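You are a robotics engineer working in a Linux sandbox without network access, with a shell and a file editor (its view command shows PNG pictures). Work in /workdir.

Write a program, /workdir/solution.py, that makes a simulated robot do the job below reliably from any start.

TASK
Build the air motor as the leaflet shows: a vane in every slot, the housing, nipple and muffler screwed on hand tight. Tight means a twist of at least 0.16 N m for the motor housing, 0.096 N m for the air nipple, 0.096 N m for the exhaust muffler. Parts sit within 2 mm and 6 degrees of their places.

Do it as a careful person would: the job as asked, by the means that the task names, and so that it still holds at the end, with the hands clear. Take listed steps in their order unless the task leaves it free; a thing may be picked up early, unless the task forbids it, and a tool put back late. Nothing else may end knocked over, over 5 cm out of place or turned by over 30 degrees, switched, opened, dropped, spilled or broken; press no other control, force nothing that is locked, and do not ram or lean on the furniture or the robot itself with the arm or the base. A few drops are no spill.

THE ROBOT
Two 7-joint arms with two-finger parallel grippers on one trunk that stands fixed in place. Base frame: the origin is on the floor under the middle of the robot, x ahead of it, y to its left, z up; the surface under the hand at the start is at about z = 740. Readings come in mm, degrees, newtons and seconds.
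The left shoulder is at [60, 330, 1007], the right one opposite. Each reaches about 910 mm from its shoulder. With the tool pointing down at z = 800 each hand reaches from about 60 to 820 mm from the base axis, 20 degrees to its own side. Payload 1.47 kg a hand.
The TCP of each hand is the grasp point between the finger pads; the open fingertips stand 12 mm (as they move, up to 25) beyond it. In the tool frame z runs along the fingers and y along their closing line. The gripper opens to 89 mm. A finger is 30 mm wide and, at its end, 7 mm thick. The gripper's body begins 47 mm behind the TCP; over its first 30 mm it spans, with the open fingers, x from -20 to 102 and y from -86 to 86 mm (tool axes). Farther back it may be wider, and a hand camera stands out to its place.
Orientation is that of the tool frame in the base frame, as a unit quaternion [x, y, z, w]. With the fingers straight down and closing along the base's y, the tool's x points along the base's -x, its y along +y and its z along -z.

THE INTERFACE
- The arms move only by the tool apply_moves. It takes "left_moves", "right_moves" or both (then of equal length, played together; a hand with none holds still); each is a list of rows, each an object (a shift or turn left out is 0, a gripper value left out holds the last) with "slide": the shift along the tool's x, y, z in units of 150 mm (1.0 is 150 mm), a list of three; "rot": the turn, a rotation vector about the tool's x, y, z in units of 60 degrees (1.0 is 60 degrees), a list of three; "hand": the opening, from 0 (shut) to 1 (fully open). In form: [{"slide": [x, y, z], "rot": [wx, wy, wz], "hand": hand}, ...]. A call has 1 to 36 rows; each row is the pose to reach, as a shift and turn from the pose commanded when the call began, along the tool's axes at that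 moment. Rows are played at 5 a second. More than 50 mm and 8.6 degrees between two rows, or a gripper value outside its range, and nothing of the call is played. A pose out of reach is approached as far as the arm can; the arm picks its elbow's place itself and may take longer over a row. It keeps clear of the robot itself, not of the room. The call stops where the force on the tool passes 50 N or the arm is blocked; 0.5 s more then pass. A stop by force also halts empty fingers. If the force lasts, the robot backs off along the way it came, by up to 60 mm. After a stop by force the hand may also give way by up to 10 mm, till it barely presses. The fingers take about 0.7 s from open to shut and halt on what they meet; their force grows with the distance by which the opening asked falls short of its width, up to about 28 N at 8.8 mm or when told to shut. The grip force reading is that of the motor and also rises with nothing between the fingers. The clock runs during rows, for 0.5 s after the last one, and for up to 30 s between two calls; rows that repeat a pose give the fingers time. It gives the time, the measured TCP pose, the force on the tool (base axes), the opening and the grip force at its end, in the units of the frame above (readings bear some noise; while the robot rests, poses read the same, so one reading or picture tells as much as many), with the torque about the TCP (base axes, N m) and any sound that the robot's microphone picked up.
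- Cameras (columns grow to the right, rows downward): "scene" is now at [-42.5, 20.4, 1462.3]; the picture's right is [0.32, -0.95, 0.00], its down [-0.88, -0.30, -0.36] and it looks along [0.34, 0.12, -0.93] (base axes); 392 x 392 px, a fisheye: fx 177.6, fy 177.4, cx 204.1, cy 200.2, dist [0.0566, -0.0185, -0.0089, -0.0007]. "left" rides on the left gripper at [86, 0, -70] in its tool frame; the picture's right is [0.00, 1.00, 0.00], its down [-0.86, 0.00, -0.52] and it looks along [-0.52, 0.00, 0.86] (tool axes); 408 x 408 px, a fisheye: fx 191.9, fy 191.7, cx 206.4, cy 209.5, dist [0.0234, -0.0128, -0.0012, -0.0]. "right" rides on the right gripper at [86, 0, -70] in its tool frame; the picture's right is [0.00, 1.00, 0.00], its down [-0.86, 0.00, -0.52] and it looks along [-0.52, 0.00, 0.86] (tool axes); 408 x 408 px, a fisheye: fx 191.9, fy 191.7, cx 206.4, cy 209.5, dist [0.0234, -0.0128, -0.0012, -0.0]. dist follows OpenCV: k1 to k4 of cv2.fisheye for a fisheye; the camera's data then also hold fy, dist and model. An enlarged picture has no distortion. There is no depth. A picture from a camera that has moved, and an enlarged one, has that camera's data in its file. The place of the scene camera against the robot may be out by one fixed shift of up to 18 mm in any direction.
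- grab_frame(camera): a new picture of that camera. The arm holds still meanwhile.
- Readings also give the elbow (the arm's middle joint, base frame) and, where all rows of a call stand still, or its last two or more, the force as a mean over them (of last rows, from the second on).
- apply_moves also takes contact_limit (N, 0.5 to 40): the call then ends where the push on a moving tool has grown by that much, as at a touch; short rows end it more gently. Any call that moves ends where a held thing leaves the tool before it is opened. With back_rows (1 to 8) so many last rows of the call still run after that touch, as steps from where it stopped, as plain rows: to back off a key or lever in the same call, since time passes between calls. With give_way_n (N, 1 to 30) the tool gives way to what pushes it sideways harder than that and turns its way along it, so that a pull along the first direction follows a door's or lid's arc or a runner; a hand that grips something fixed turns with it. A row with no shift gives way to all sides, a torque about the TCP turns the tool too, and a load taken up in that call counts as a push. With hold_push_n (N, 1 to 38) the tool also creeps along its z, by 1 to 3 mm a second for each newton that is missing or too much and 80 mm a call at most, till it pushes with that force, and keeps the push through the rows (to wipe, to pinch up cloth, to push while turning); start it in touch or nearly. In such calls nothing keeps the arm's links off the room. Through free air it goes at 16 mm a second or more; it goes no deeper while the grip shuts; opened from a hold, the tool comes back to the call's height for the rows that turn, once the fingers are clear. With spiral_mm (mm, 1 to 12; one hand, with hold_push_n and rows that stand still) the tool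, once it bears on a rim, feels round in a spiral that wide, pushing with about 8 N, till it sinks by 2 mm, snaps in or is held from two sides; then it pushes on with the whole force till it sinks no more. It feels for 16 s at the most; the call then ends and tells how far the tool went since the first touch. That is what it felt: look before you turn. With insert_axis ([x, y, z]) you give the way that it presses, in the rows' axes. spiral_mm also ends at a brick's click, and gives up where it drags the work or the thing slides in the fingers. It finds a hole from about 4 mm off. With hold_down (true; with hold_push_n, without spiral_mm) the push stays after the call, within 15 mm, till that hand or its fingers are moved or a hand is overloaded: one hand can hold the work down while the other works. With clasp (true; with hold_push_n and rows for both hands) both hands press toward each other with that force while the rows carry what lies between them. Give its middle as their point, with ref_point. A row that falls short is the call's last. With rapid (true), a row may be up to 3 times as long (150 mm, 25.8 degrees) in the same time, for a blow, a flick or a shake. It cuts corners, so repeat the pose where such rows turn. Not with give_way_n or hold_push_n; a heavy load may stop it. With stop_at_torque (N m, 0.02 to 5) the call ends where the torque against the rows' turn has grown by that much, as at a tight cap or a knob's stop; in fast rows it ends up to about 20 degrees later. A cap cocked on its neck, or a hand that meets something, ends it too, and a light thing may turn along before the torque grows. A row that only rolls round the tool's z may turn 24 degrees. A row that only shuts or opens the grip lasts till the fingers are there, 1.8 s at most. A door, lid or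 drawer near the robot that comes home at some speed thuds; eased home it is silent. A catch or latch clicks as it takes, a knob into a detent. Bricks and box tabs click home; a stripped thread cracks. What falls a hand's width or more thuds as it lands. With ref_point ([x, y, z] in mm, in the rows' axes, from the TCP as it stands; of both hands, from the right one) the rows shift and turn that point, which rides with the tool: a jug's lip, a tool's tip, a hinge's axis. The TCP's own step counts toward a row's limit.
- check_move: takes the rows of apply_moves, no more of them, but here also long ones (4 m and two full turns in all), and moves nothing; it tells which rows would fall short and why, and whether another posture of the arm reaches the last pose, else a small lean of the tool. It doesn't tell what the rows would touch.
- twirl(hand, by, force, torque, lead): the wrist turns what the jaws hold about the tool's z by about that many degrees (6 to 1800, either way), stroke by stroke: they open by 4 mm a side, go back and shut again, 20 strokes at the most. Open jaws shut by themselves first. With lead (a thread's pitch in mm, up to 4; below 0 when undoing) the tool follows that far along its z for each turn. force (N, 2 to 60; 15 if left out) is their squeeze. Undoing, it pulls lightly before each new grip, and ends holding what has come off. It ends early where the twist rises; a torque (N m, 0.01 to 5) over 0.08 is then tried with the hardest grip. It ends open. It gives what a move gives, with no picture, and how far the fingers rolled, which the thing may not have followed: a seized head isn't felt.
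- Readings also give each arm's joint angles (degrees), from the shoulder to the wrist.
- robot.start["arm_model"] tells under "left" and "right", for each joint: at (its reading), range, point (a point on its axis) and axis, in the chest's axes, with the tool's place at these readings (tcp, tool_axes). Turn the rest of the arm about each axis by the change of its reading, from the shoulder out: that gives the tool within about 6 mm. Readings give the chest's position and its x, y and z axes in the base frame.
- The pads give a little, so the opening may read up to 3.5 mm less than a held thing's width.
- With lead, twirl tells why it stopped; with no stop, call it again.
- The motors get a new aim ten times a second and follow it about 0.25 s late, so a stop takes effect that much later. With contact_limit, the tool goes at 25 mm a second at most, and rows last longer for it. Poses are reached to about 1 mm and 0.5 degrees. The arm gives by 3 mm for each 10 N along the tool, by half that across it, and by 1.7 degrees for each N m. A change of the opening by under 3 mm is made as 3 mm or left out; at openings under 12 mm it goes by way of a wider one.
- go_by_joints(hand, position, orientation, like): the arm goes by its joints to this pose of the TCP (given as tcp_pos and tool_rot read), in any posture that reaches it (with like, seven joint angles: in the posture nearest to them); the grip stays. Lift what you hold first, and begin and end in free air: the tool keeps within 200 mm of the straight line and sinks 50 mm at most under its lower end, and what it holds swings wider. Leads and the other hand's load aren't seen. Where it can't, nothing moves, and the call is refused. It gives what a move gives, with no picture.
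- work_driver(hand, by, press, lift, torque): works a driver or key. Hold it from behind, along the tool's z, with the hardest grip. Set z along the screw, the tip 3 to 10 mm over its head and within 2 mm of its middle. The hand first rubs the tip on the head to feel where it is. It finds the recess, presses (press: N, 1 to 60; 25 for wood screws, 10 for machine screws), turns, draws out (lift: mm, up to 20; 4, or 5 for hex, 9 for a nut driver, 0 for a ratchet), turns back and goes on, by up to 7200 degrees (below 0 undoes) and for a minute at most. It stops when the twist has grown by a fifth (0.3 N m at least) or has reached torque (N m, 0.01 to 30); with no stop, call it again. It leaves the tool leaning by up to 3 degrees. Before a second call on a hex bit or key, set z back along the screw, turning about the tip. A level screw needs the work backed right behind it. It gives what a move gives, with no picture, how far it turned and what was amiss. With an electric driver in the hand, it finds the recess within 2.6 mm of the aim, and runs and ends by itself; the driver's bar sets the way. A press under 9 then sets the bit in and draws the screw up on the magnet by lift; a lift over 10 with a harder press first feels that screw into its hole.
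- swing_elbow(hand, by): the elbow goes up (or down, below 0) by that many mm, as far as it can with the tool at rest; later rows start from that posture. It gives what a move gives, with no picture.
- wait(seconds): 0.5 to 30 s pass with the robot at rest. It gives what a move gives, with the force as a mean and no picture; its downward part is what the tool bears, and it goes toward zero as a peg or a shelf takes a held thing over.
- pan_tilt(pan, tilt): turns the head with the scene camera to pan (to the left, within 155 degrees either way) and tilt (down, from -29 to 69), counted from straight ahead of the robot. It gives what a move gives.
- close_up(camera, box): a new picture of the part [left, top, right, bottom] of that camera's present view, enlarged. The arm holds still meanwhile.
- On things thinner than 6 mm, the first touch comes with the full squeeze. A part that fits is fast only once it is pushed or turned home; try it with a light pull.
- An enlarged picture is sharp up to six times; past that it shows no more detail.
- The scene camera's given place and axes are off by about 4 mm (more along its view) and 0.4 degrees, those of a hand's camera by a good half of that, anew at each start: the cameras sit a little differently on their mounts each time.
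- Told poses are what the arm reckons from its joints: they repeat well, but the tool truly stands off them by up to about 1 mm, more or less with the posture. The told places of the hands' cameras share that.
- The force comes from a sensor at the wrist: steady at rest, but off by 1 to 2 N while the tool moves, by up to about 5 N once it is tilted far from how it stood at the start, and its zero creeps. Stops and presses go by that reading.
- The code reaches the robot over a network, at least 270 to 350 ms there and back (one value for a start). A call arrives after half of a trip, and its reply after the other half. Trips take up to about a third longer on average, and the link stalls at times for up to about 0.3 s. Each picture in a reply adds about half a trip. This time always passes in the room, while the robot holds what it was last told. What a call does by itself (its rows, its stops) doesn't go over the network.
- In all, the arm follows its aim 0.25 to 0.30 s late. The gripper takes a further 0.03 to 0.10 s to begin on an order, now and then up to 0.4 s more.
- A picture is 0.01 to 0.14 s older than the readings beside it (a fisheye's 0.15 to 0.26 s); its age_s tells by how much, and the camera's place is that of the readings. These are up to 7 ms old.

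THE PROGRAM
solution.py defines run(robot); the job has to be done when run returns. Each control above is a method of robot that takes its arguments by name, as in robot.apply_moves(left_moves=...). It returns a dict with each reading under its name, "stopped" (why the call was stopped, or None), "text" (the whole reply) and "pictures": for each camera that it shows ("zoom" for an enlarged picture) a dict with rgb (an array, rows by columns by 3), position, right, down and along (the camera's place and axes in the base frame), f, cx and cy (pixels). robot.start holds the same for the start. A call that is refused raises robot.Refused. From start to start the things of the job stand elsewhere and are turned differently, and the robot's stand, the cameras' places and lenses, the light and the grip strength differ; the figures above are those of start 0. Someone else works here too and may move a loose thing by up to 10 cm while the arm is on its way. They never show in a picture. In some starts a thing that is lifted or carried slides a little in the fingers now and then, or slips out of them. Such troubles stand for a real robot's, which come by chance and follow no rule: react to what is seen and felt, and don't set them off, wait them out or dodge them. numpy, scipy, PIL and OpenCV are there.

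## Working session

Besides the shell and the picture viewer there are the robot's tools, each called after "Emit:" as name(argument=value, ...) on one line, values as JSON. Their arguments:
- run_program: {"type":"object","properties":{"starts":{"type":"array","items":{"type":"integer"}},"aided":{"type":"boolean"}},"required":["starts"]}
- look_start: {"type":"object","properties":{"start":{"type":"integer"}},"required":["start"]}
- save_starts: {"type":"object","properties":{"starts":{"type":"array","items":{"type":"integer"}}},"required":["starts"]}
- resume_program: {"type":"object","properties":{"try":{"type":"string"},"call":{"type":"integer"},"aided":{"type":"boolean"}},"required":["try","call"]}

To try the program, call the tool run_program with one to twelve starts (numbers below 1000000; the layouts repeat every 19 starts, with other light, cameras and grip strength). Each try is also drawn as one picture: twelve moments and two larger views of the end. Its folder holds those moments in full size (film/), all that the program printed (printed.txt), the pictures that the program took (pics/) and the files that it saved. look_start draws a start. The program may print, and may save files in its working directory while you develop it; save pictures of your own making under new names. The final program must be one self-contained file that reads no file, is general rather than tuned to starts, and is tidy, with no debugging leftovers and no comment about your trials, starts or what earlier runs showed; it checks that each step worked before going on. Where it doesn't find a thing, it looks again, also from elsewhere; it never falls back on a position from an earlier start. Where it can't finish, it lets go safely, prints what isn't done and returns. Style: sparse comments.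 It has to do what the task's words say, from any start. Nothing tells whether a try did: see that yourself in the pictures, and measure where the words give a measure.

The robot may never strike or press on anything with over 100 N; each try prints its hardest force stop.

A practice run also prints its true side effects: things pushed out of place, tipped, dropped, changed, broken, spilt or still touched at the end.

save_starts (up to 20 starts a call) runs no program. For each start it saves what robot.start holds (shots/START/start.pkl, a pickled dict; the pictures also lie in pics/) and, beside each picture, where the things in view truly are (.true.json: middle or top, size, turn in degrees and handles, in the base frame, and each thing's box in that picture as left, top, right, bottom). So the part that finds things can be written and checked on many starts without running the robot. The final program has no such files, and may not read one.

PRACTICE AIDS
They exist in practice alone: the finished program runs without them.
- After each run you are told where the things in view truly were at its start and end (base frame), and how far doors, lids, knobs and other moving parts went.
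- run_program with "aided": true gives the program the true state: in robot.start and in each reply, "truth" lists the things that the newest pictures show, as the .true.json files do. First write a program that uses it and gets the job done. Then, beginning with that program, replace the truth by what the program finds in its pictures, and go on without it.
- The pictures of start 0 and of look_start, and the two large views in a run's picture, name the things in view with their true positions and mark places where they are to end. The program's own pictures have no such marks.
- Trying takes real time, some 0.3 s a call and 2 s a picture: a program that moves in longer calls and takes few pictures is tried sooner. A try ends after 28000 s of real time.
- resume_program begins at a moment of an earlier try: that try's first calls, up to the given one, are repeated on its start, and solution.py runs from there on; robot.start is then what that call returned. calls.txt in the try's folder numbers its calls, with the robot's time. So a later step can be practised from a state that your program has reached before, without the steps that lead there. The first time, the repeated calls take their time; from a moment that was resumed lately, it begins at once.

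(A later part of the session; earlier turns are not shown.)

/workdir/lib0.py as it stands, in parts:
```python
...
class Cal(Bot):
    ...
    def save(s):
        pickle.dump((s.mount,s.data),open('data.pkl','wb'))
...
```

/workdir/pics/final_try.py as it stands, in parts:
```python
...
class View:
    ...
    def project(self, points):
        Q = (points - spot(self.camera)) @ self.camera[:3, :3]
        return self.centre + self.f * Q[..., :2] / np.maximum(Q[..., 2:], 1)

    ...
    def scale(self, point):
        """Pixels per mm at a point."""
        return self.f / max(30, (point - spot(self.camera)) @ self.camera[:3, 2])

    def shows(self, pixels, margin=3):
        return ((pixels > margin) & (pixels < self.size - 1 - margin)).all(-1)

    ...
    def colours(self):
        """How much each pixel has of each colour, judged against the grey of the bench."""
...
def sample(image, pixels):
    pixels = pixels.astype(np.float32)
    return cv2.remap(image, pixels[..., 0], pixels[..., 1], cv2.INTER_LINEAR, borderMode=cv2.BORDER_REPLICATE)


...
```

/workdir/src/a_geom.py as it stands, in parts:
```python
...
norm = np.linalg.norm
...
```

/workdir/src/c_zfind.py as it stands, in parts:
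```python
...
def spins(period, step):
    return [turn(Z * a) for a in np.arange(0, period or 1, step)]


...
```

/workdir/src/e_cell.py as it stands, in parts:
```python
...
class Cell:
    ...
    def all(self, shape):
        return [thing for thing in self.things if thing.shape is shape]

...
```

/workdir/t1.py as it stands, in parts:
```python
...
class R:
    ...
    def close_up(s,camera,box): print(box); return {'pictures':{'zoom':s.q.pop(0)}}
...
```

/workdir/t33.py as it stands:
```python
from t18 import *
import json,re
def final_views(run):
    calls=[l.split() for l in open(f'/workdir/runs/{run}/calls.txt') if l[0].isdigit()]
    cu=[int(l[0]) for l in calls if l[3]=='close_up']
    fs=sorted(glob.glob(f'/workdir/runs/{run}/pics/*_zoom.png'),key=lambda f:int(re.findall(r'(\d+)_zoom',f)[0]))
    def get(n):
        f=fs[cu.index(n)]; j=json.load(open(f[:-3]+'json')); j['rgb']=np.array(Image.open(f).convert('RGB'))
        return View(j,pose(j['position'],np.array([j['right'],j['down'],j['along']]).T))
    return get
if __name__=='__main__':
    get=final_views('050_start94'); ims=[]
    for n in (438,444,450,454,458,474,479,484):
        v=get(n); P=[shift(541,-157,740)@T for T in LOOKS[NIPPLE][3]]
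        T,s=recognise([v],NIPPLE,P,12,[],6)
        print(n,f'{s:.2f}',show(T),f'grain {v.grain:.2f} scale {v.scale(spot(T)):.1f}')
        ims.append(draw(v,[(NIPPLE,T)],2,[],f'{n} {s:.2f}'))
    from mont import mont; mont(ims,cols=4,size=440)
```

View /workdir/runs/058_start122/film.png

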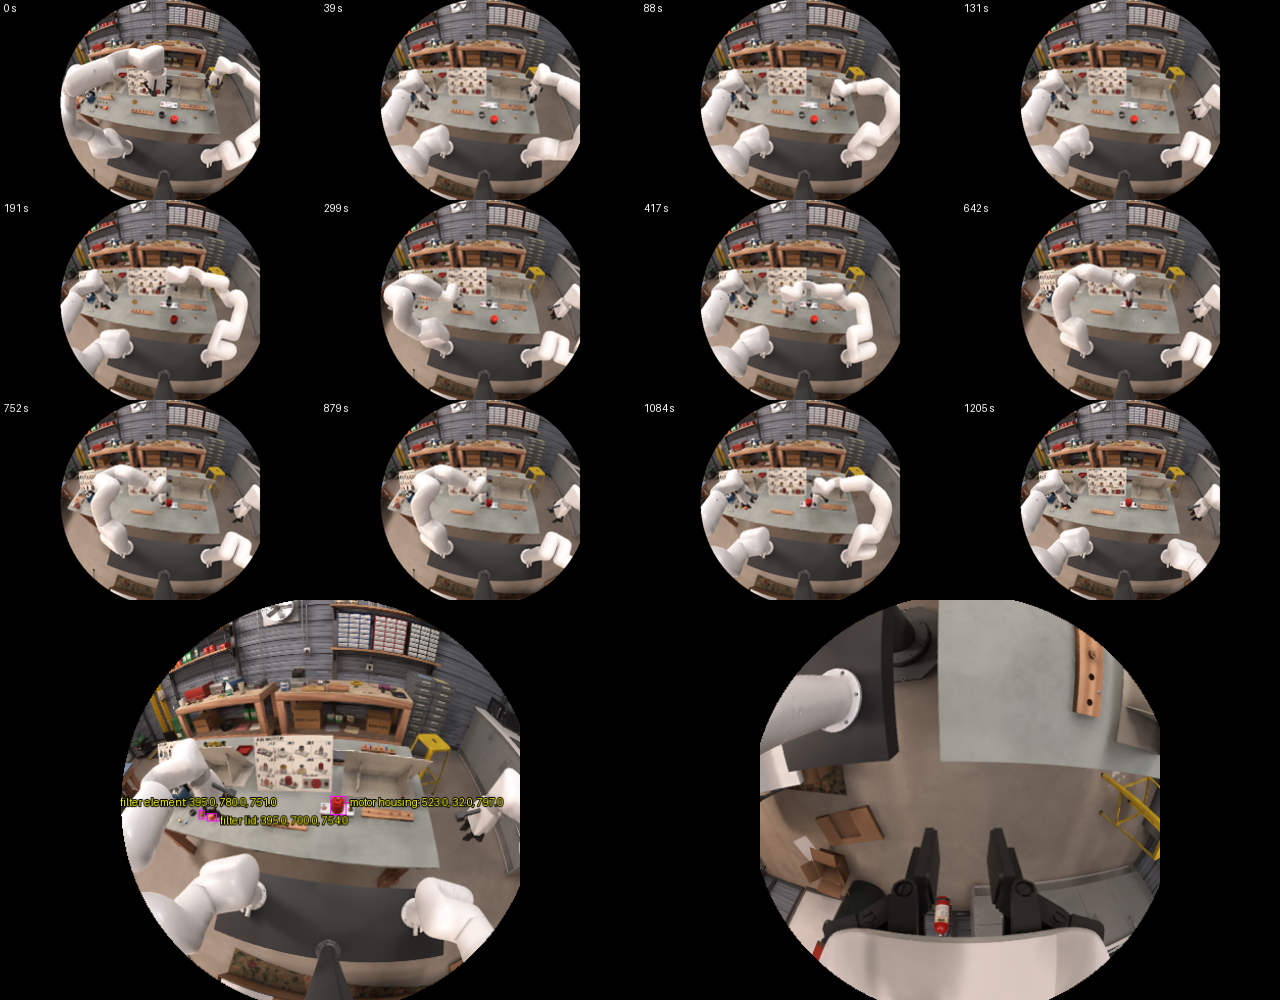

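View /workdir/runs/058_start141/film.png

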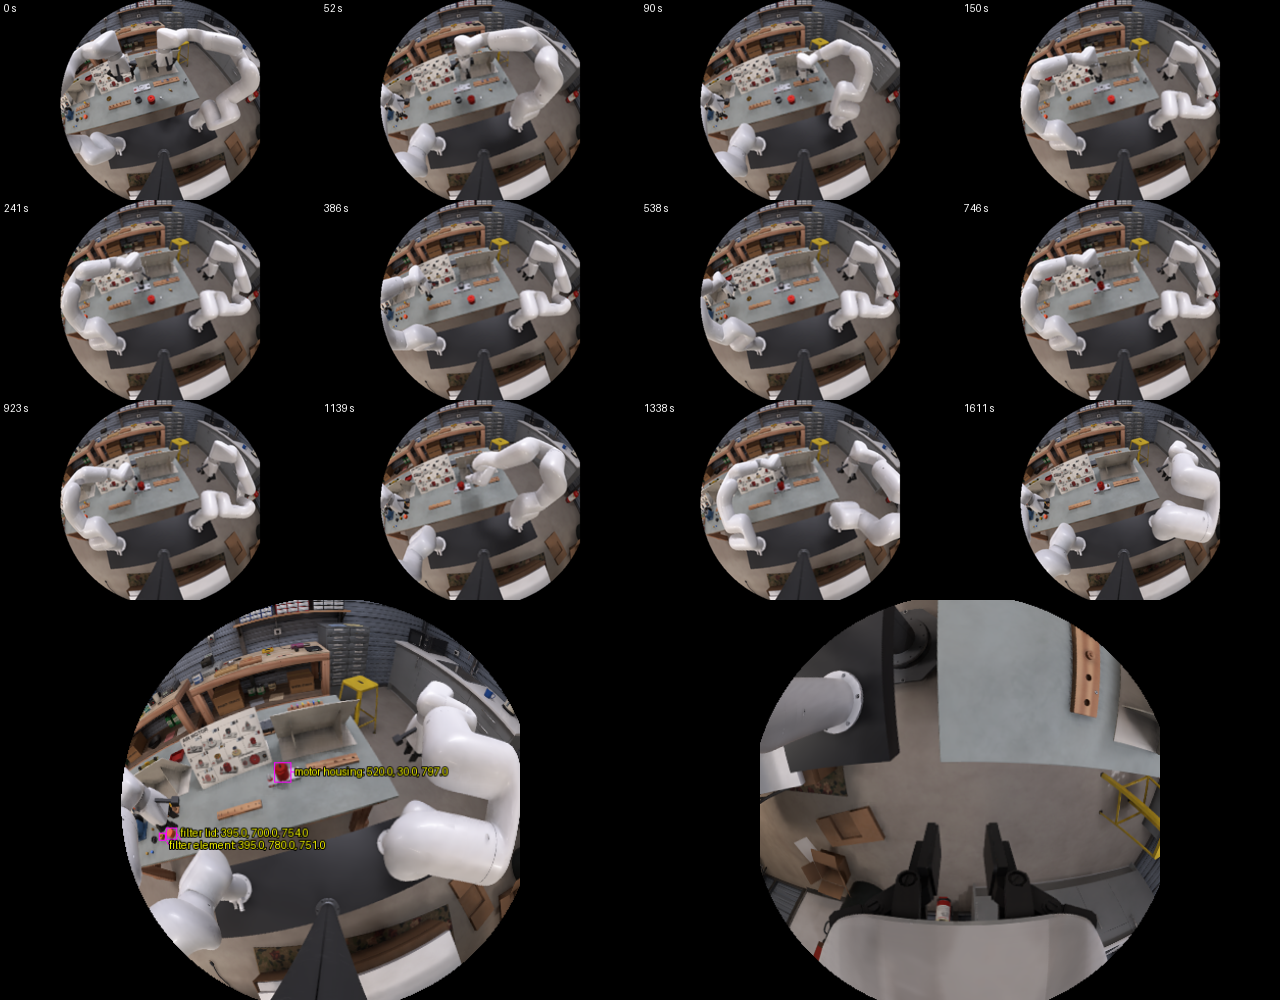

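```bash
cd /workdir && cat t42.py; echo ------; cat t44.py; echo ------; cat pp.py; ls runs | tail -24; head -5 runs/058_start122/calls.txt
```

```text
from t33 import *
import sys
from PIL import ImageDraw
M={111:(520,80),112:(619,-21),113:(669,80),114:(669,-20),115:(519,-70),116:(620,-20),117:(699,-84),118:(538,132),119:(570,130),120:(550,33)}
S=270; W=Image.new('RGB',(5*S,4*S))
for i,(s,(x,y)) in enumerate(M.items()):
    run=f'056_start{s}'; get=final_views(run)
    calls=[int(l.split()[0]) for l in open(f'runs/{run}/calls.txt') if l[0].isdigit() and 'close_up' in l]
    top=np.array([x,y,809.7]); ring=top+np.array([T[:3,0]*14.2 for T in spins(360,2)]); best=None
    for n in calls[len(calls)//3:]:
        v=get(n); p=v.project(ring)
        if v.shows(p,10).all() and v.scale(top)>3:
            u=sample(v.colours['umber'],p[None])[0]>0.5
            if u.mean()<0.35 and (u&~np.roll(u,1)).sum()>=5: best=n,v
    if best:
        n,v=best; c=v.project(top); r=34*v.scale(top)
        im=Image.fromarray(v.rgb).crop((*(c-r),*(c+r))).resize((S,S),Image.LANCZOS); ImageDraw.Draw(im).text((3,3),f'{s} call {n}',fill=(255,255,0)); W.paste(im,(i%5*S,i//5*S))
    im=Image.fromarray(get(calls[-2]).rgb).resize((S,S),Image.LANCZOS); ImageDraw.Draw(im).text((3,3),f'{s} end',fill=(255,255,0)); W.paste(im,(i%5*S,(2+i//5)*S))
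W.save('pics/v.png')
------
"""searches after the survey: overviews taken from high up"""
from t33 import *
for s in range(111,121):
    run=f'056_start{s}'; get=final_views(run)
    calls=[(int(l.split()[0]),float(l.split()[1])) for l in open(f'runs/{run}/calls.txt') if l[0].isdigit() and 'close_up' in l]
    out=[]
    for n,t in calls:
        v=get(n)
        if v.camera[2,3]>1030 and v.size/2/v.f>0.5 and t>20: out.append(f'{n}@{t:.0f}s')
    print(s,out)
------
"""montage of a final run's pictures by call number: pp.py RUN first last [cols size]"""
import sys,glob,re,json
from PIL import Image,ImageDraw
run,a,b=sys.argv[1],int(sys.argv[2]),int(sys.argv[3]); cols=int(sys.argv[4]) if len(sys.argv)>4 else 6; size=int(sys.argv[5]) if len(sys.argv)>5 else 220
calls=[l.split() for l in open(f'/workdir/runs/{run}/calls.txt') if l[0].isdigit()]
cu=[(int(l[0]),float(l[1])) for l in calls if l[3]=='close_up']
fs=sorted(glob.glob(f'/workdir/runs/{run}/pics/*_zoom.png'),key=lambda f:int(re.findall(r'(\d+)_zoom',f)[0]))
print(len(cu),len(fs))
sel=[(n,t,f) for (n,t),f in zip(cu,fs) if a<=n<=b]
W=Image.new('RGB',(cols*size,(len(sel)+cols-1)//cols*size))
for i,(n,t,f) in enumerate(sel):
    im=Image.open(f).convert('RGB').resize((size,size),Image.LANCZOS); j=json.load(open(f[:-3]+'json'))
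    p=j.get('position',[0,0,0]); ImageDraw.Draw(im).text((2,2),f'{n} {t:.0f}s {p[0]:.0f},{p[1]:.0f},{p[2]:.0f}',fill=(255,255,0)); W.paste(im,(size*(i%cols),size*(i//cols)))
W.save('/workdir/pics/v.png')
053_start103
054_start4
055_start13
056_start111
056_start112
056_start113
056_start114
056_start115
056_start116
056_start117
056_start118
056_start119
056_start120
057_start121
057_start122
057_start123
057_start124
057_start125
057_start126
057_start127
057_start128
057_start129
058_start122
058_start141
1 1.3 s apply_moves
2 4.8 s apply_moves
3 7.1 s go_by_joints
4 8.2 s apply_moves
5 11.3 s apply_moves
```

```bash
cd /workdir && cat > t47.py <<'EOF'
from t33 import *
from PIL import ImageDraw
M=[('057_start121',(None)),]
# manifold places by layout, as told after the runs
import re,glob,json
runs=[f'057_start{s}' for s in (121,123,124,125,126,127,128,129)]+['058_start122','058_start141']
S=270; W=Image.new('RGB',(5*S,4*S))
for i,run in enumerate(runs):
    get=final_views(run)
    calls=[int(l.split()[0]) for l in open(f'runs/{run}/calls.txt') if l[0].isdigit() and 'close_up' in l]
    views={n:get(n) for n in calls}
    # the last view aimed at the rotor top that shows the vanes: guess the axis from where the views aim
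    hits=[]
    for n,v in views.items():
        ray=v.rays(np.array([[v.size/2,v.size/2]]))[0] if hasattr(v,'rays') else v.camera[:3,2]
        c=v.camera[:3,3]; hits.append((n,c+ray*(800-c[2])/ray[2]))
    P=np.array([h for n,h in hits]); d=np.linalg.norm(P[:,None,:2]-P[None,:,:2],axis=2); x,y=np.median(P[d[(d<12).sum(1).argmax()]<12],0)[:2]
    best=None
    for n in calls[len(calls)//4:]:
        v=views[n]; found=None
        for dx in range(-15,16,3):
            for dy in range(-15,16,3):
                top=np.array([x+dx,y+dy,809.7]); ring=top+np.array([T[:3,0]*14.2 for T in RING]) if 'RING' in globals() else None
                if ring is None:
                    RING=spins(360,3); ring=top+np.array([T[:3,0]*14.2 for T in RING])
                p=v.project(ring)
                if not (v.shows(p,10).all() and v.scale(top)>3): continue
                u=sample(v.colours['umber'],p[None])[0]>0.5
                k=(u&~np.roll(u,1)).sum()
                if u.mean()<0.35 and 5<=k<=6 and (not found or k>found[0]): found=k,top
        if found and (not best or found[0]>=best[0]): best=found[0],n,v,found[1]
    if best:
        k,n,v,top=best; c=v.project(top); r=34*v.scale(top)
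        im=Image.fromarray(v.rgb).crop((*(c-r),*(c+r))).resize((S,S),Image.LANCZOS); ImageDraw.Draw(im).text((3,3),f'{run} call {n}',fill=(255,255,0)); W.paste(im,(i%5*S,i//5*S))
    im=Image.fromarray(views[calls[-2]].rgb).resize((S,S),Image.LANCZOS); ImageDraw.Draw(im).text((3,3),f'{run} end',fill=(255,255,0)); W.paste(im,(i%5*S,(2+i//5)*S))
    print(run,round(x),round(y),best and best[:2],'searches',[n for n,v in views.items() if v.camera[2,3]>1030 and v.size/2/v.f>0.5 and n>25],flush=True)
W.save('pics/v.png')
EOF
timeout 240 python3 t47.py
```

```text
057_start121 619 121 (np.int64(5), 451) searches [28, 29, 34, 209, 252, 285, 310, 381, 415]
057_start123 615 -78 (np.int64(5), 238) searches [27, 30]
057_start124 667 120 (np.int64(5), 564) searches [26, 305]
057_start125 567 78 (np.int64(6), 262) searches [27, 29, 34, 286, 364, 395]
057_start126 516 -13 (np.int64(5), 221) searches [28, 32, 254, 423]
057_start127 594 20 (np.int64(6), 390) searches [26, 30, 134, 163, 190, 347]
057_start128 518 86 (np.int64(5), 272) searches [37, 41, 425, 428, 429]
057_start129 617 87 (np.int64(5), 254) searches [29, 36, 294, 327, 471, 615]
058_start122 522 35 (np.int64(6), 213) searches [30]
058_start141 523 23 (np.int64(5), 715) searches [26, 31, 278, 304, 657, 688]
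```

View /workdir/pics/v.png

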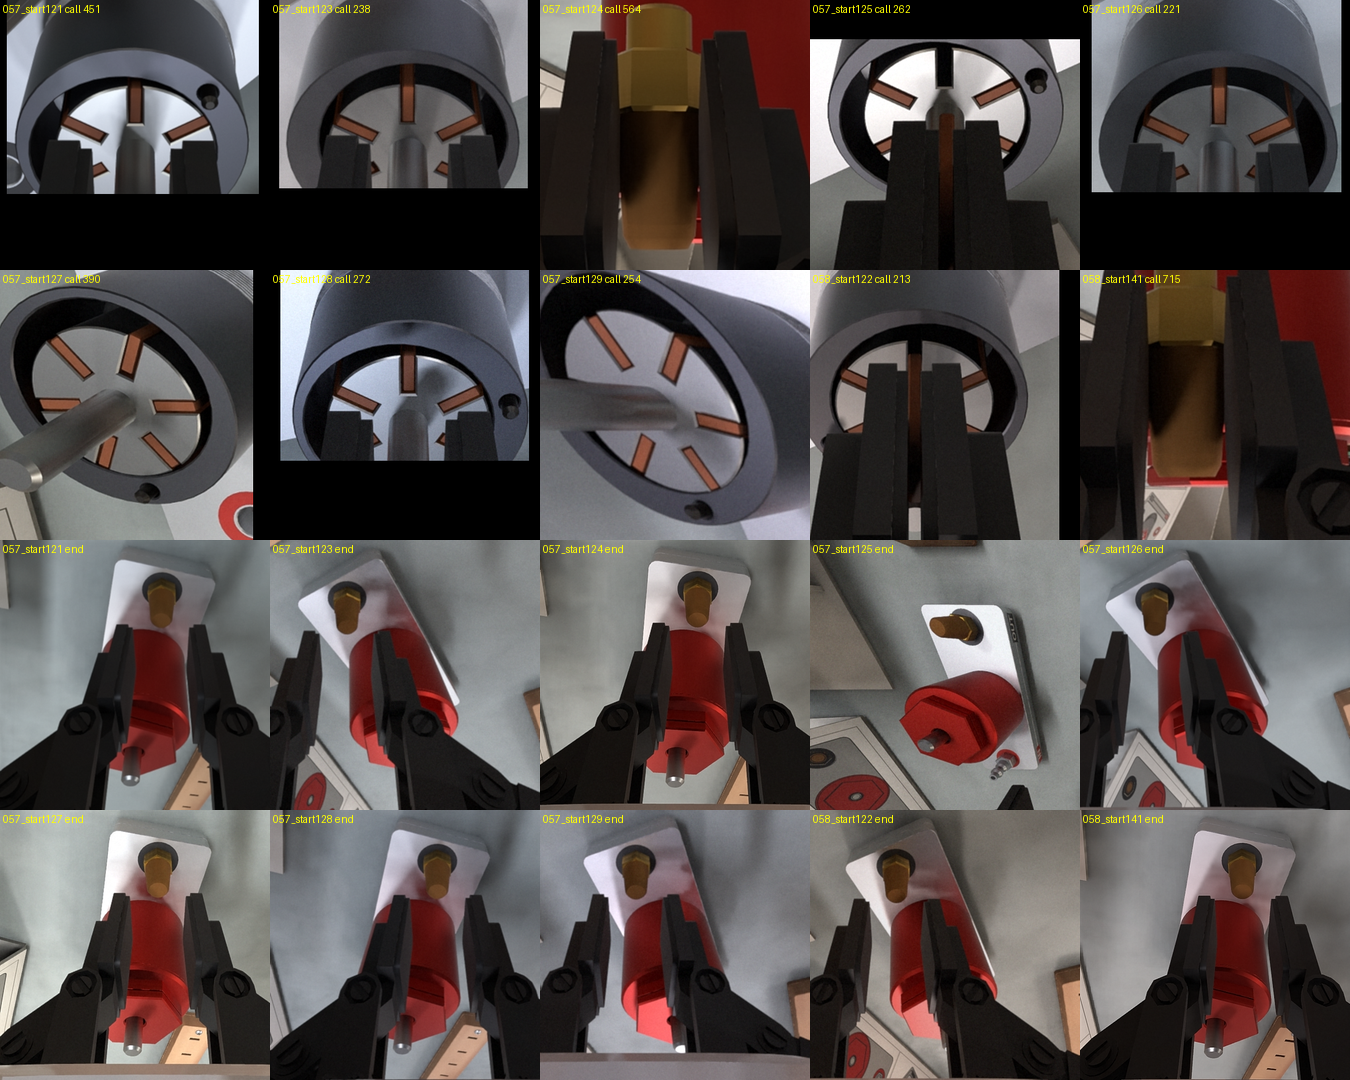

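```bash
cd /workdir && python3 pp.py 058_start141 225 345 8 170 && cp pics/v.png pics/w1.png && python3 pp.py 058_start141 590 740 8 170 && cp pics/v.png pics/w2.png && python3 pp.py 058_start122 205 250 6 200 && cp pics/v.png pics/w3.png; awk '$1>=640 && $1<=700' runs/058_start141/calls.txt | awk '{printf "%s:%s:%s ", $1,$2,$4}'; echo; grep -n go_by_joints runs/058_start141/calls.txt | awk '{printf "%s@%s ", $1,$2}'; echo; grep go_by_joints runs/058_start122/calls.txt | awk '{printf "%s@%s ", $1,$2}'
```

```text
189 189
189 189
140 140
640:1220.3:close_up 641:1221.1:close_up 642:1223.2:apply_moves 643:1224.3:apply_moves 644:1226.0:apply_moves 645:1227.5:apply_moves 646:1227.8:close_up 647:1228.9:apply_moves 648:1230.8:apply_moves 649:1232.3:apply_moves 650:1232.6:close_up 651:1233.8:apply_moves 652:1236.0:apply_moves 653:1237.5:apply_moves 654:1237.8:close_up 655:1259.6:apply_moves 656:1261.5:apply_moves 657:1261.9:close_up 658:1262.5:close_up 659:1270.0:close_up 660:1277.3:close_up 661:1285.9:close_up 662:1296.4:apply_moves 663:1299.7:apply_moves 664:1301.1:apply_moves 665:1301.4:close_up 666:1302.7:apply_moves 667:1304.3:apply_moves 668:1305.7:apply_moves 669:1306.0:close_up 670:1307.2:apply_moves 671:1309.1:apply_moves 672:1310.5:apply_moves 673:1310.8:close_up 674:1327.6:apply_moves 675:1330.5:apply_moves 676:1332.3:apply_moves 677:1332.6:close_up 678:1334.2:apply_moves 679:1336.4:apply_moves 680:1337.9:apply_moves 681:1339.3:apply_moves 682:1341.7:apply_moves 683:1342.8:apply_moves 684:1346.1:apply_moves 685:1348.6:apply_moves 686:1353.1:apply_moves 687:1356.6:apply_moves 688:1356.9:close_up 689:1357.5:close_up 690:1365.5:close_up 691:1372.8:close_up 692:1379.9:close_up 693:1388.3:apply_moves 694:1389.8:apply_moves 695:1390.2:close_up 696:1391.4:apply_moves 697:1393.0:apply_moves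 698:1394.5:apply_moves 699:1394.9:close_up 700:1396.1:apply_moves 
3:3@7.2 6:6@13.8 566:566@1055.2 567:567@1058.0 572:572@1078.1 573:573@1080.2 582:582@1108.7 583:583@1111.6 621:621@1185.4 622:622@1187.3 623:623@1189.2 624:624@1191.3 625:625@1193.3 626:626@1195.2 627:627@1197.2 628:628@1200.9 629:629@1203.8 
3@7.1 6@13.8 497@914.8 498@917.7 502@933.1 503@935.4 512@963.0 513@965.4 
```

View /workdir/pics/w1.png

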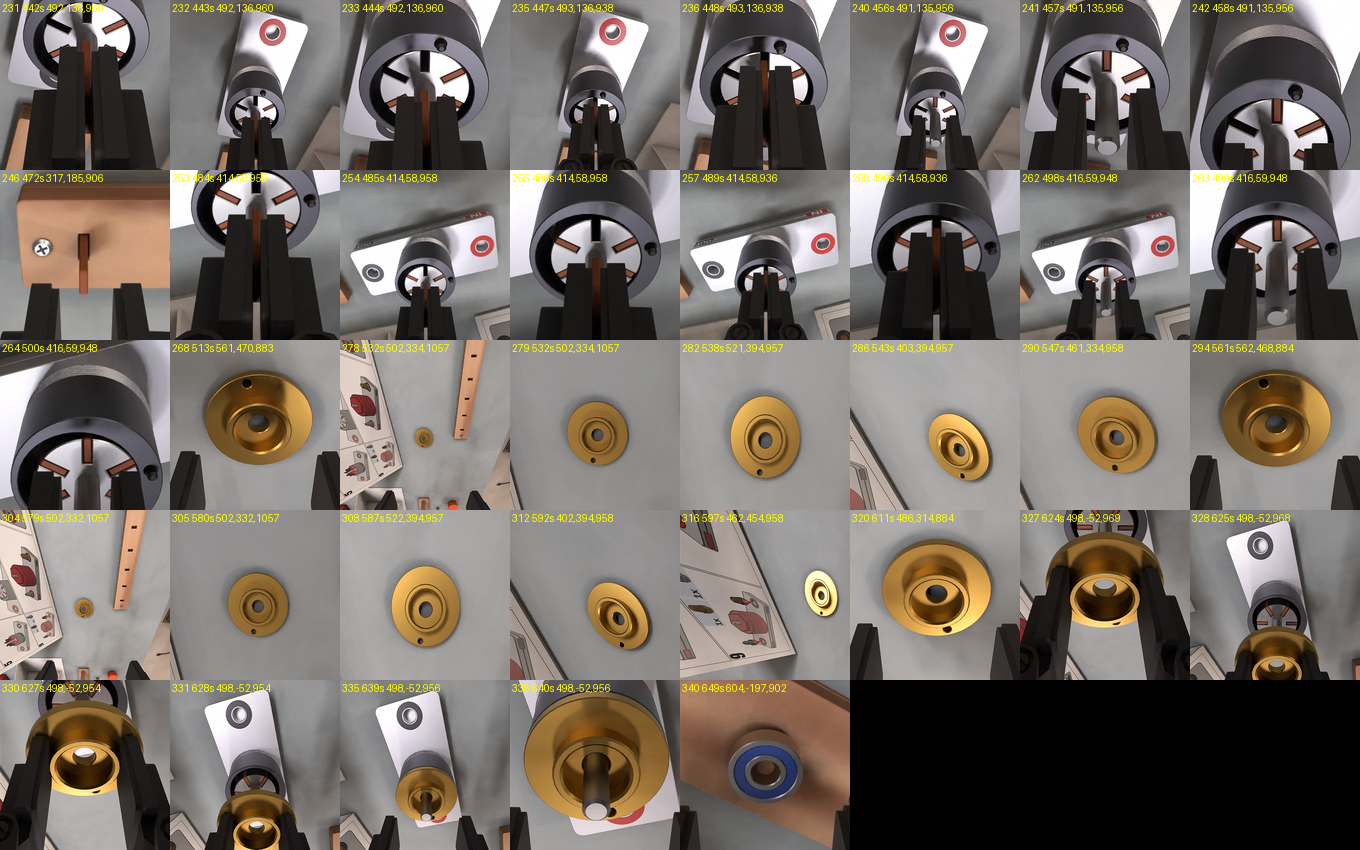

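View /workdir/pics/w2.png

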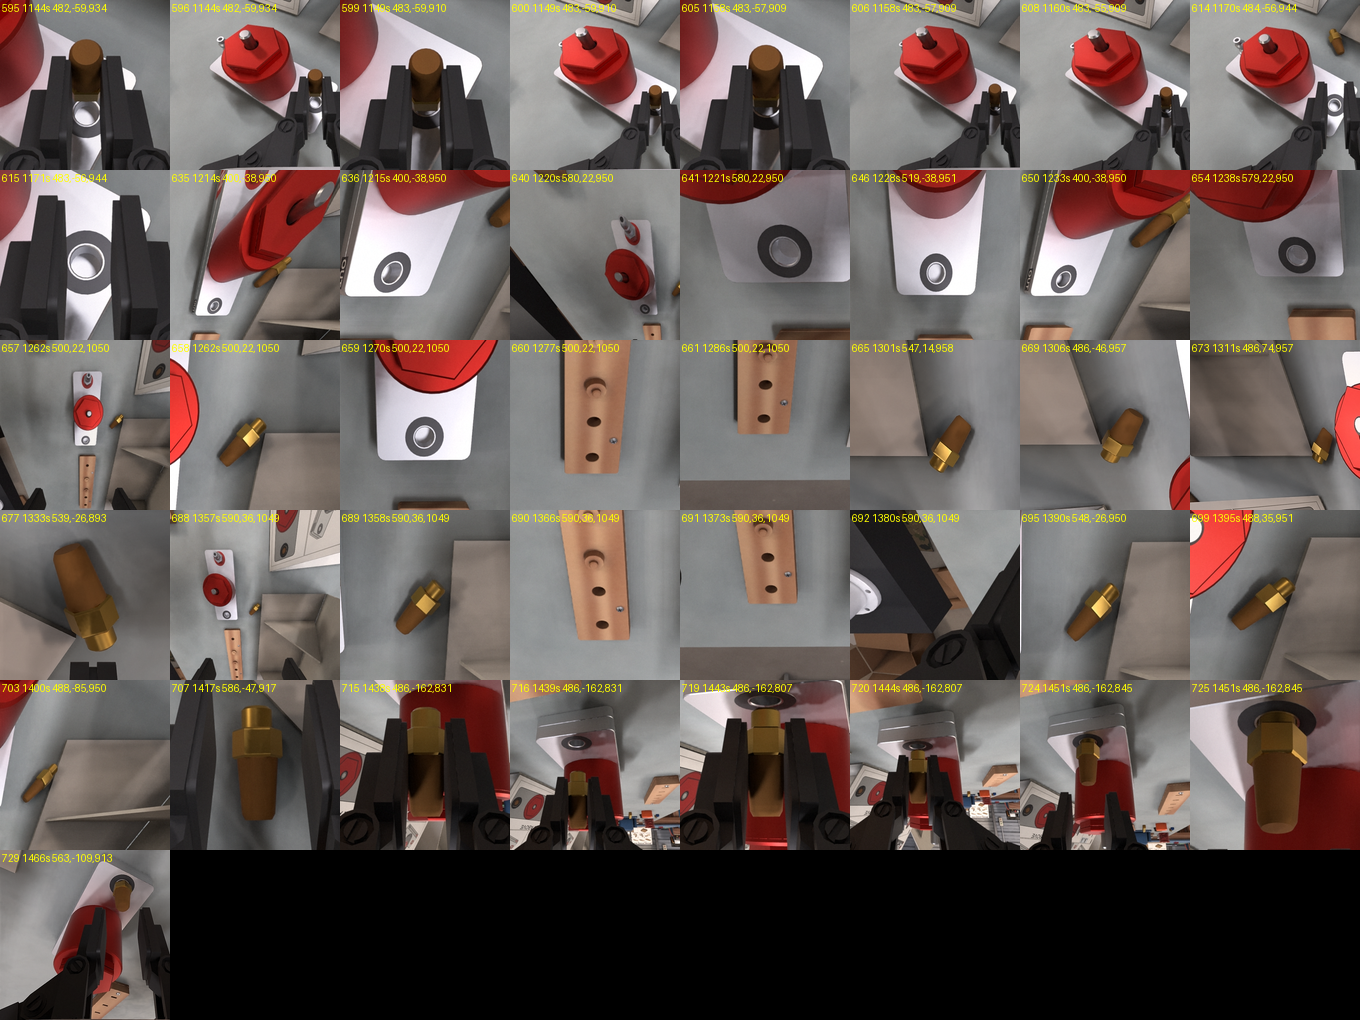

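View /workdir/pics/w3.png

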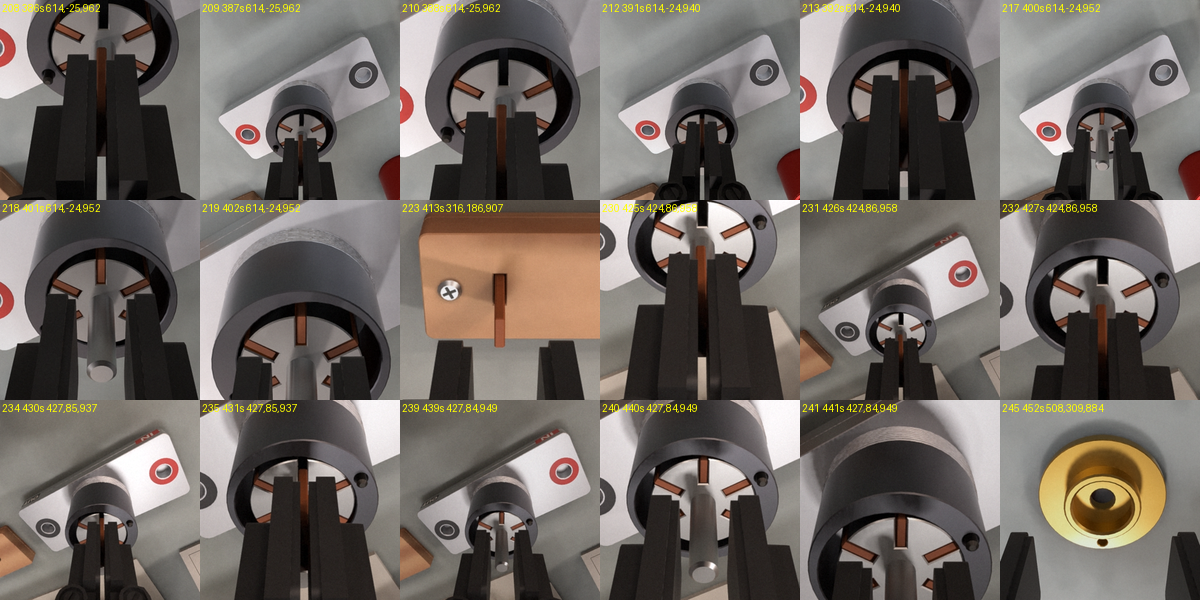

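```bash
cd /workdir && cmp solution.py old/final_058.py && cat > solution.py <<'EOF'
import time


def run(robot):
    t = time.time()
    for k in range(6):
        robot.apply_moves(left_moves=[{'slide': [0, 0, (-1) ** k * 0.01 * n]} for n in range(1, 7)])
    print('per move', (time.time() - t) / 6)
    t = time.time()
    for k in range(4):
        robot.close_up(camera='left', box=[150, 150, 250, 250])
    print('per picture', (time.time() - t) / 4)
EOF
```

```text
(no output)
```

Emit:
resume_program(try="058_start122", call=1)

```text
start 122: the program ran to its end; ended at 16 s after 10 calls; force stops 0; side effects: none; picture: runs/059_start122/film.png
truly, at the start (base frame, mm): motor bearing middle [530.0, -183.0, 768.0], turned -90.0 degrees; motor bearing middle [530.0, -239.0, 768.0], turned -90.0 degrees; cylinder liner middle [400.0, 82.0, 758.0], turned 161.0 degrees; slotted rotor middle [463.0, -401.0, 780.0], turned -23.0 degrees; rotor vane middle [410.0, 365.0, 762.0], turned 0.0 degrees; rotor vane middle [410.0, 329.0, 762.0], turned 0.0 degrees; end plate middle [524.0, 392.0, 747.0], turned -101.0 degrees; motor housing middle [357.0, -31.0, 774.0], turned -127.0 degrees; air nipple middle [358.0, -123.0, 748.0], turned -52.0 degrees; exhaust muffler middle [414.0, -228.0, 748.0], turned -55.0 degrees; fuse leaflet middle [726.0, -190.0, 873.0], turned 90.0 degrees; motor manifold middle [520.0, 30.0, 777.0], turned -90.0 degrees
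truly, at the end (base frame, mm): motor bearing middle [530.0, -183.0, 768.0], turned -90.0 degrees; motor bearing middle [530.0, -239.0, 768.0], turned -90.0 degrees; cylinder liner middle [400.0, 82.0, 758.0], turned 161.0 degrees; slotted rotor middle [463.0, -401.0, 780.0], turned -23.0 degrees; rotor vane middle [410.0, 365.0, 762.0], turned 0.0 degrees; rotor vane middle [410.0, 329.0, 762.0], turned 0.0 degrees; end plate middle [524.0, 392.0, 747.0], turned -101.0 degrees; motor housing middle [357.0, -31.0, 774.0], turned -127.0 degrees; air nipple middle [358.0, -123.0, 748.0], turned -52.0 degrees; exhaust muffler middle [414.0, -228.0, 748.0], turned -55.0 degrees; fuse leaflet middle [726.0, -190.0, 873.0], turned 90.0 degrees; motor manifold middle [520.0, 30.0, 777.0], turned -90.0 degrees; motor leaflet middle [722.0, 291.0, 873.0], turned -85.0 degrees
per move 2.024370551109314
per picture 1.1257956624031067
```

```bash
cd /workdir && cp old/final_058.py solution.py && wc -l solution.py
```

```text
1959 solution.py
```

```bash
cd /workdir && cmp solution.py old/final_058.py && for r in runs/056_start11[789] runs/057_* runs/058_* runs/059_*; do echo $r $(date -u -r $r/solution.py +%T) $(date -u -r $r/printed.txt +%T) film+$(( $(date -r $r/film +%s) - $(date -r $r/printed.txt +%s) ))s $(ls $r/film | wc -l); done
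```

```text
runs/056_start117 16:14:30 16:53:17 film+96s 12
runs/056_start118 16:15:10 16:53:32 film+83s 12
runs/056_start119 16:13:47 16:49:07 film+71s 12
runs/057_start121 17:19:34 18:07:42 film+85s 12
runs/057_start122 17:18:52 17:56:49 film+89s 12
runs/057_start123 17:19:35 17:57:08 film+76s 12
runs/057_start124 17:20:21 17:59:37 film+84s 12
runs/057_start125 17:19:39 18:01:24 film+69s 12
runs/057_start126 17:19:35 17:58:21 film+72s 12
runs/057_start127 17:18:51 18:04:47 film+87s 12
runs/057_start128 17:18:50 18:01:57 film+62s 12
runs/057_start129 17:18:52 18:03:45 film+67s 12
runs/058_start122 18:12:35 18:47:04 film+65s 12
runs/058_start141 18:12:34 18:57:28 film+98s 12
runs/059_start122 19:03:47 19:04:06 film+8s 12
```

```bash
cd /workdir && for r in 057_start122 058_start122; do echo $r; cat runs/$r/printed.txt; wc -l < runs/$r/calls.txt; grep go_by_joints runs/$r/calls.txt | awk '{printf "%s@%s ", $1,$2}'; echo; done; python3 pp.py 057_start122 430 900 6 200 && cp pics/v.png pics/w1.png && python3 pp.py 058_start122 425 560 8 170 && cp pics/v.png pics/w2.png; python3 pp.py 057_start124 225 300 8 170 && cp pics/v.png pics/w3.png; python3 pp.py 057_start125 255 285 8 170 && cp pics/v.png pics/w4.png; python3 - <<'EOF'
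from PIL import Image
ims=[Image.open(f'/workdir/pics/w{k}.png') for k in (1,2)]
W=Image.new('RGB',(1360,sum(i.height for i in ims)+20),'white'); y=0
for i in ims: W.paste(i,(0,y)); y+=i.height+20
W.save('/workdir/pics/x1.png'); print(W.size)
ims=[Image.open(f'/workdir/pics/w{k}.png') for k in (3,4)]
W=Image.new('RGB',(1360,sum(i.height for i in ims)+20),'white'); y=0
for i in ims: W.paste(i,(0,y)); y+=i.height+20
W.save('/workdir/pics/x2.png'); print(W.size)
EOF
```

```text
057_start122
Not done: putting on the nipple and all after it (the left arm fell short of its aim).
567
3@7.2 6@13.9 402@738.5 403@740.8 407@760.0 408@762.1 414@784.8 415@787.0 420@806.9 421@809.2 426@830.8 427@833.1 431@852.4 432@854.7 437@878.0 438@880.3 442@897.6 443@899.9 472@1038.4 473@1040.7 477@1057.4 478@1059.7 485@1079.6 486@1081.8 492@1099.2 493@1101.5 500@1121.7 501@1123.9 507@1141.6 508@1143.8 515@1163.8 516@1166.0 522@1184.0 523@1186.3 530@1206.4 531@1208.7 537@1226.5 538@1228.8 544@1246.5 545@1248.6 550@1263.8 551@1266.1 557@1283.8 558@1285.9 563@1302.7 564@1305.0 
058_start122
The air motor is built.
648
3@7.1 6@13.8 497@914.8 498@917.7 502@933.1 503@935.4 512@963.0 513@965.4 
135 135
140 140
149 149
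168 168
(1360, 760)
(1360, 1040)
```

View /workdir/pics/x1.png

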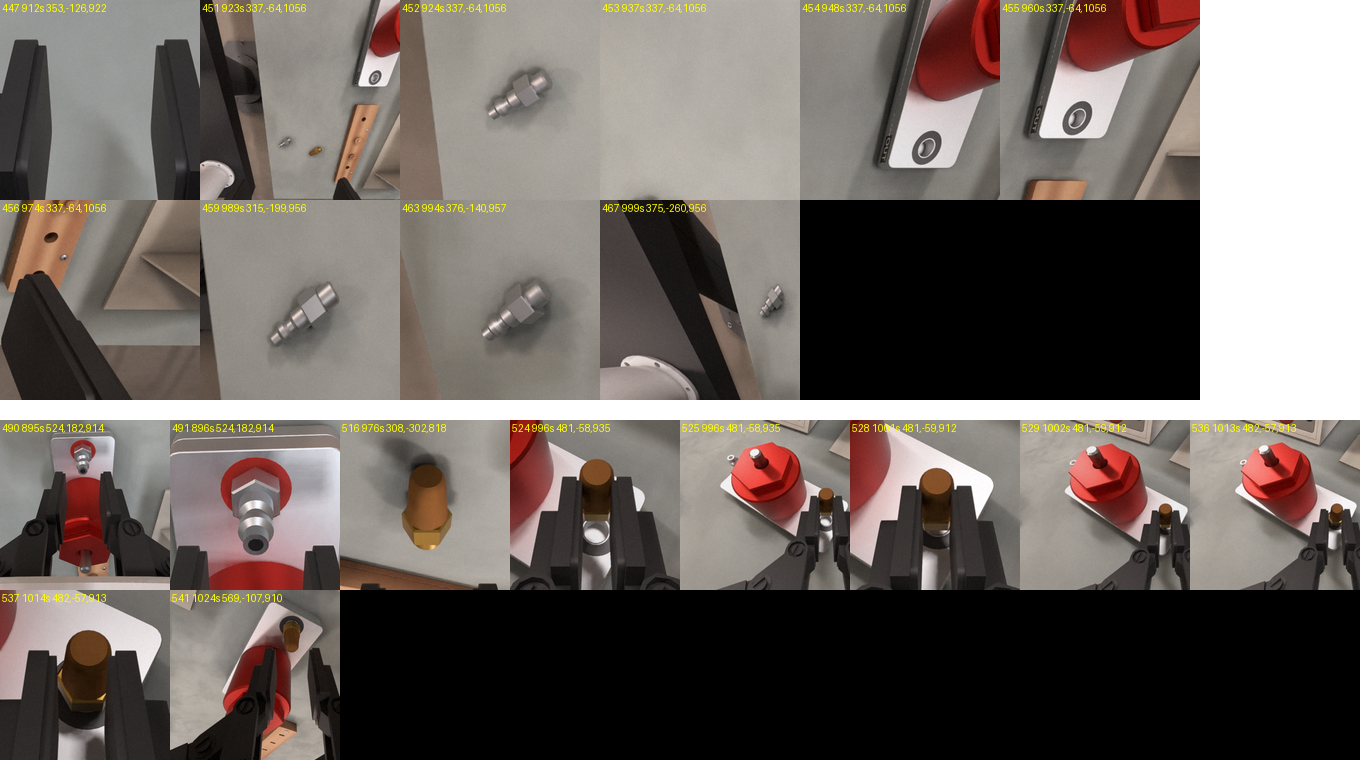

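View /workdir/pics/x2.png

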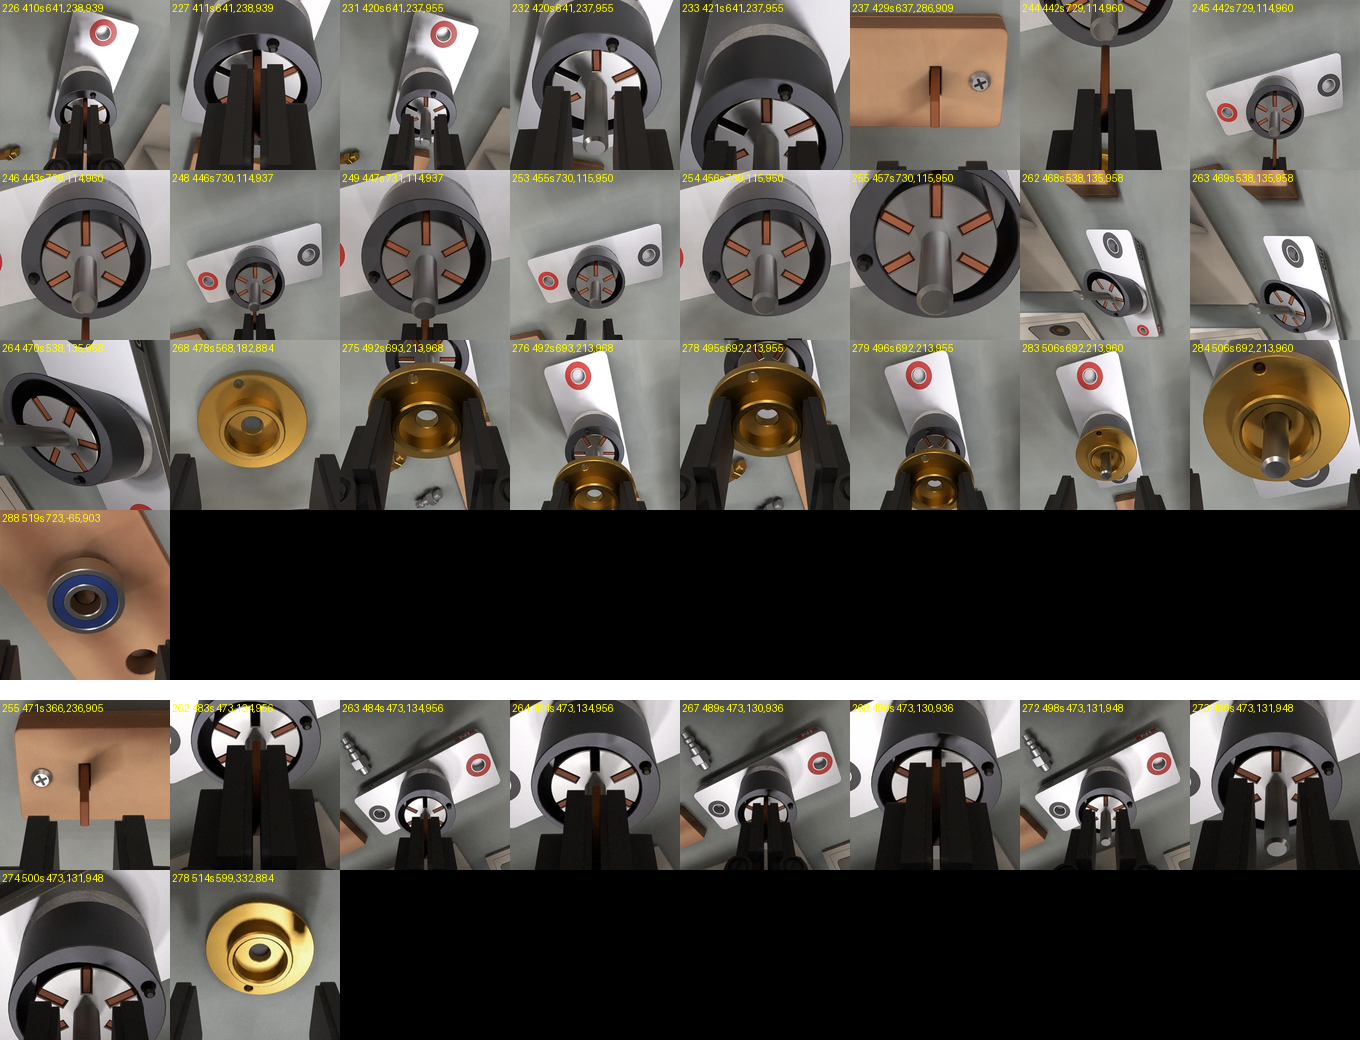

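```bash
cd /workdir && cat > t48.py <<'EOF'
import glob,re,json
from PIL import Image,ImageDraw
ev={121:[209,252,285,310,381,415],124:[305],125:[286,364,395],126:[254,423],127:[134,163,190,347],128:[425],129:[294,327,471,615]}
rows=[(s,n) for s in ev for n in ev[s]]
S=135
for part,chunk in enumerate((rows[:11],rows[11:])):
    W=Image.new('RGB',(9*S,len(chunk)*S))
    for r,(s,n) in enumerate(chunk):
        run=f'057_start{s}'
        cu=[(int(l.split()[0]),float(l.split()[1])) for l in open(f'runs/{run}/calls.txt') if l[0].isdigit() and 'close_up' in l]
        fs=sorted(glob.glob(f'runs/{run}/pics/*_zoom.png'),key=lambda f:int(re.findall(r'(\d+)_zoom',f)[0]))
        k=[c for c,t in cu].index(n)
        for j,i in enumerate(range(k-6,k+3)):
            im=Image.open(fs[i]).convert('RGB').resize((S,S),Image.LANCZOS)
            ImageDraw.Draw(im).text((2,2),f'{s}: {cu[i][0]} {cu[i][1]:.0f}s',fill=(255,0,0) if i==k else (255,255,0)); W.paste(im,(j*S,r*S))
    W.save(f'pics/y{part}.png')
EOF
python3 t48.py
```

```text
(no output)
```

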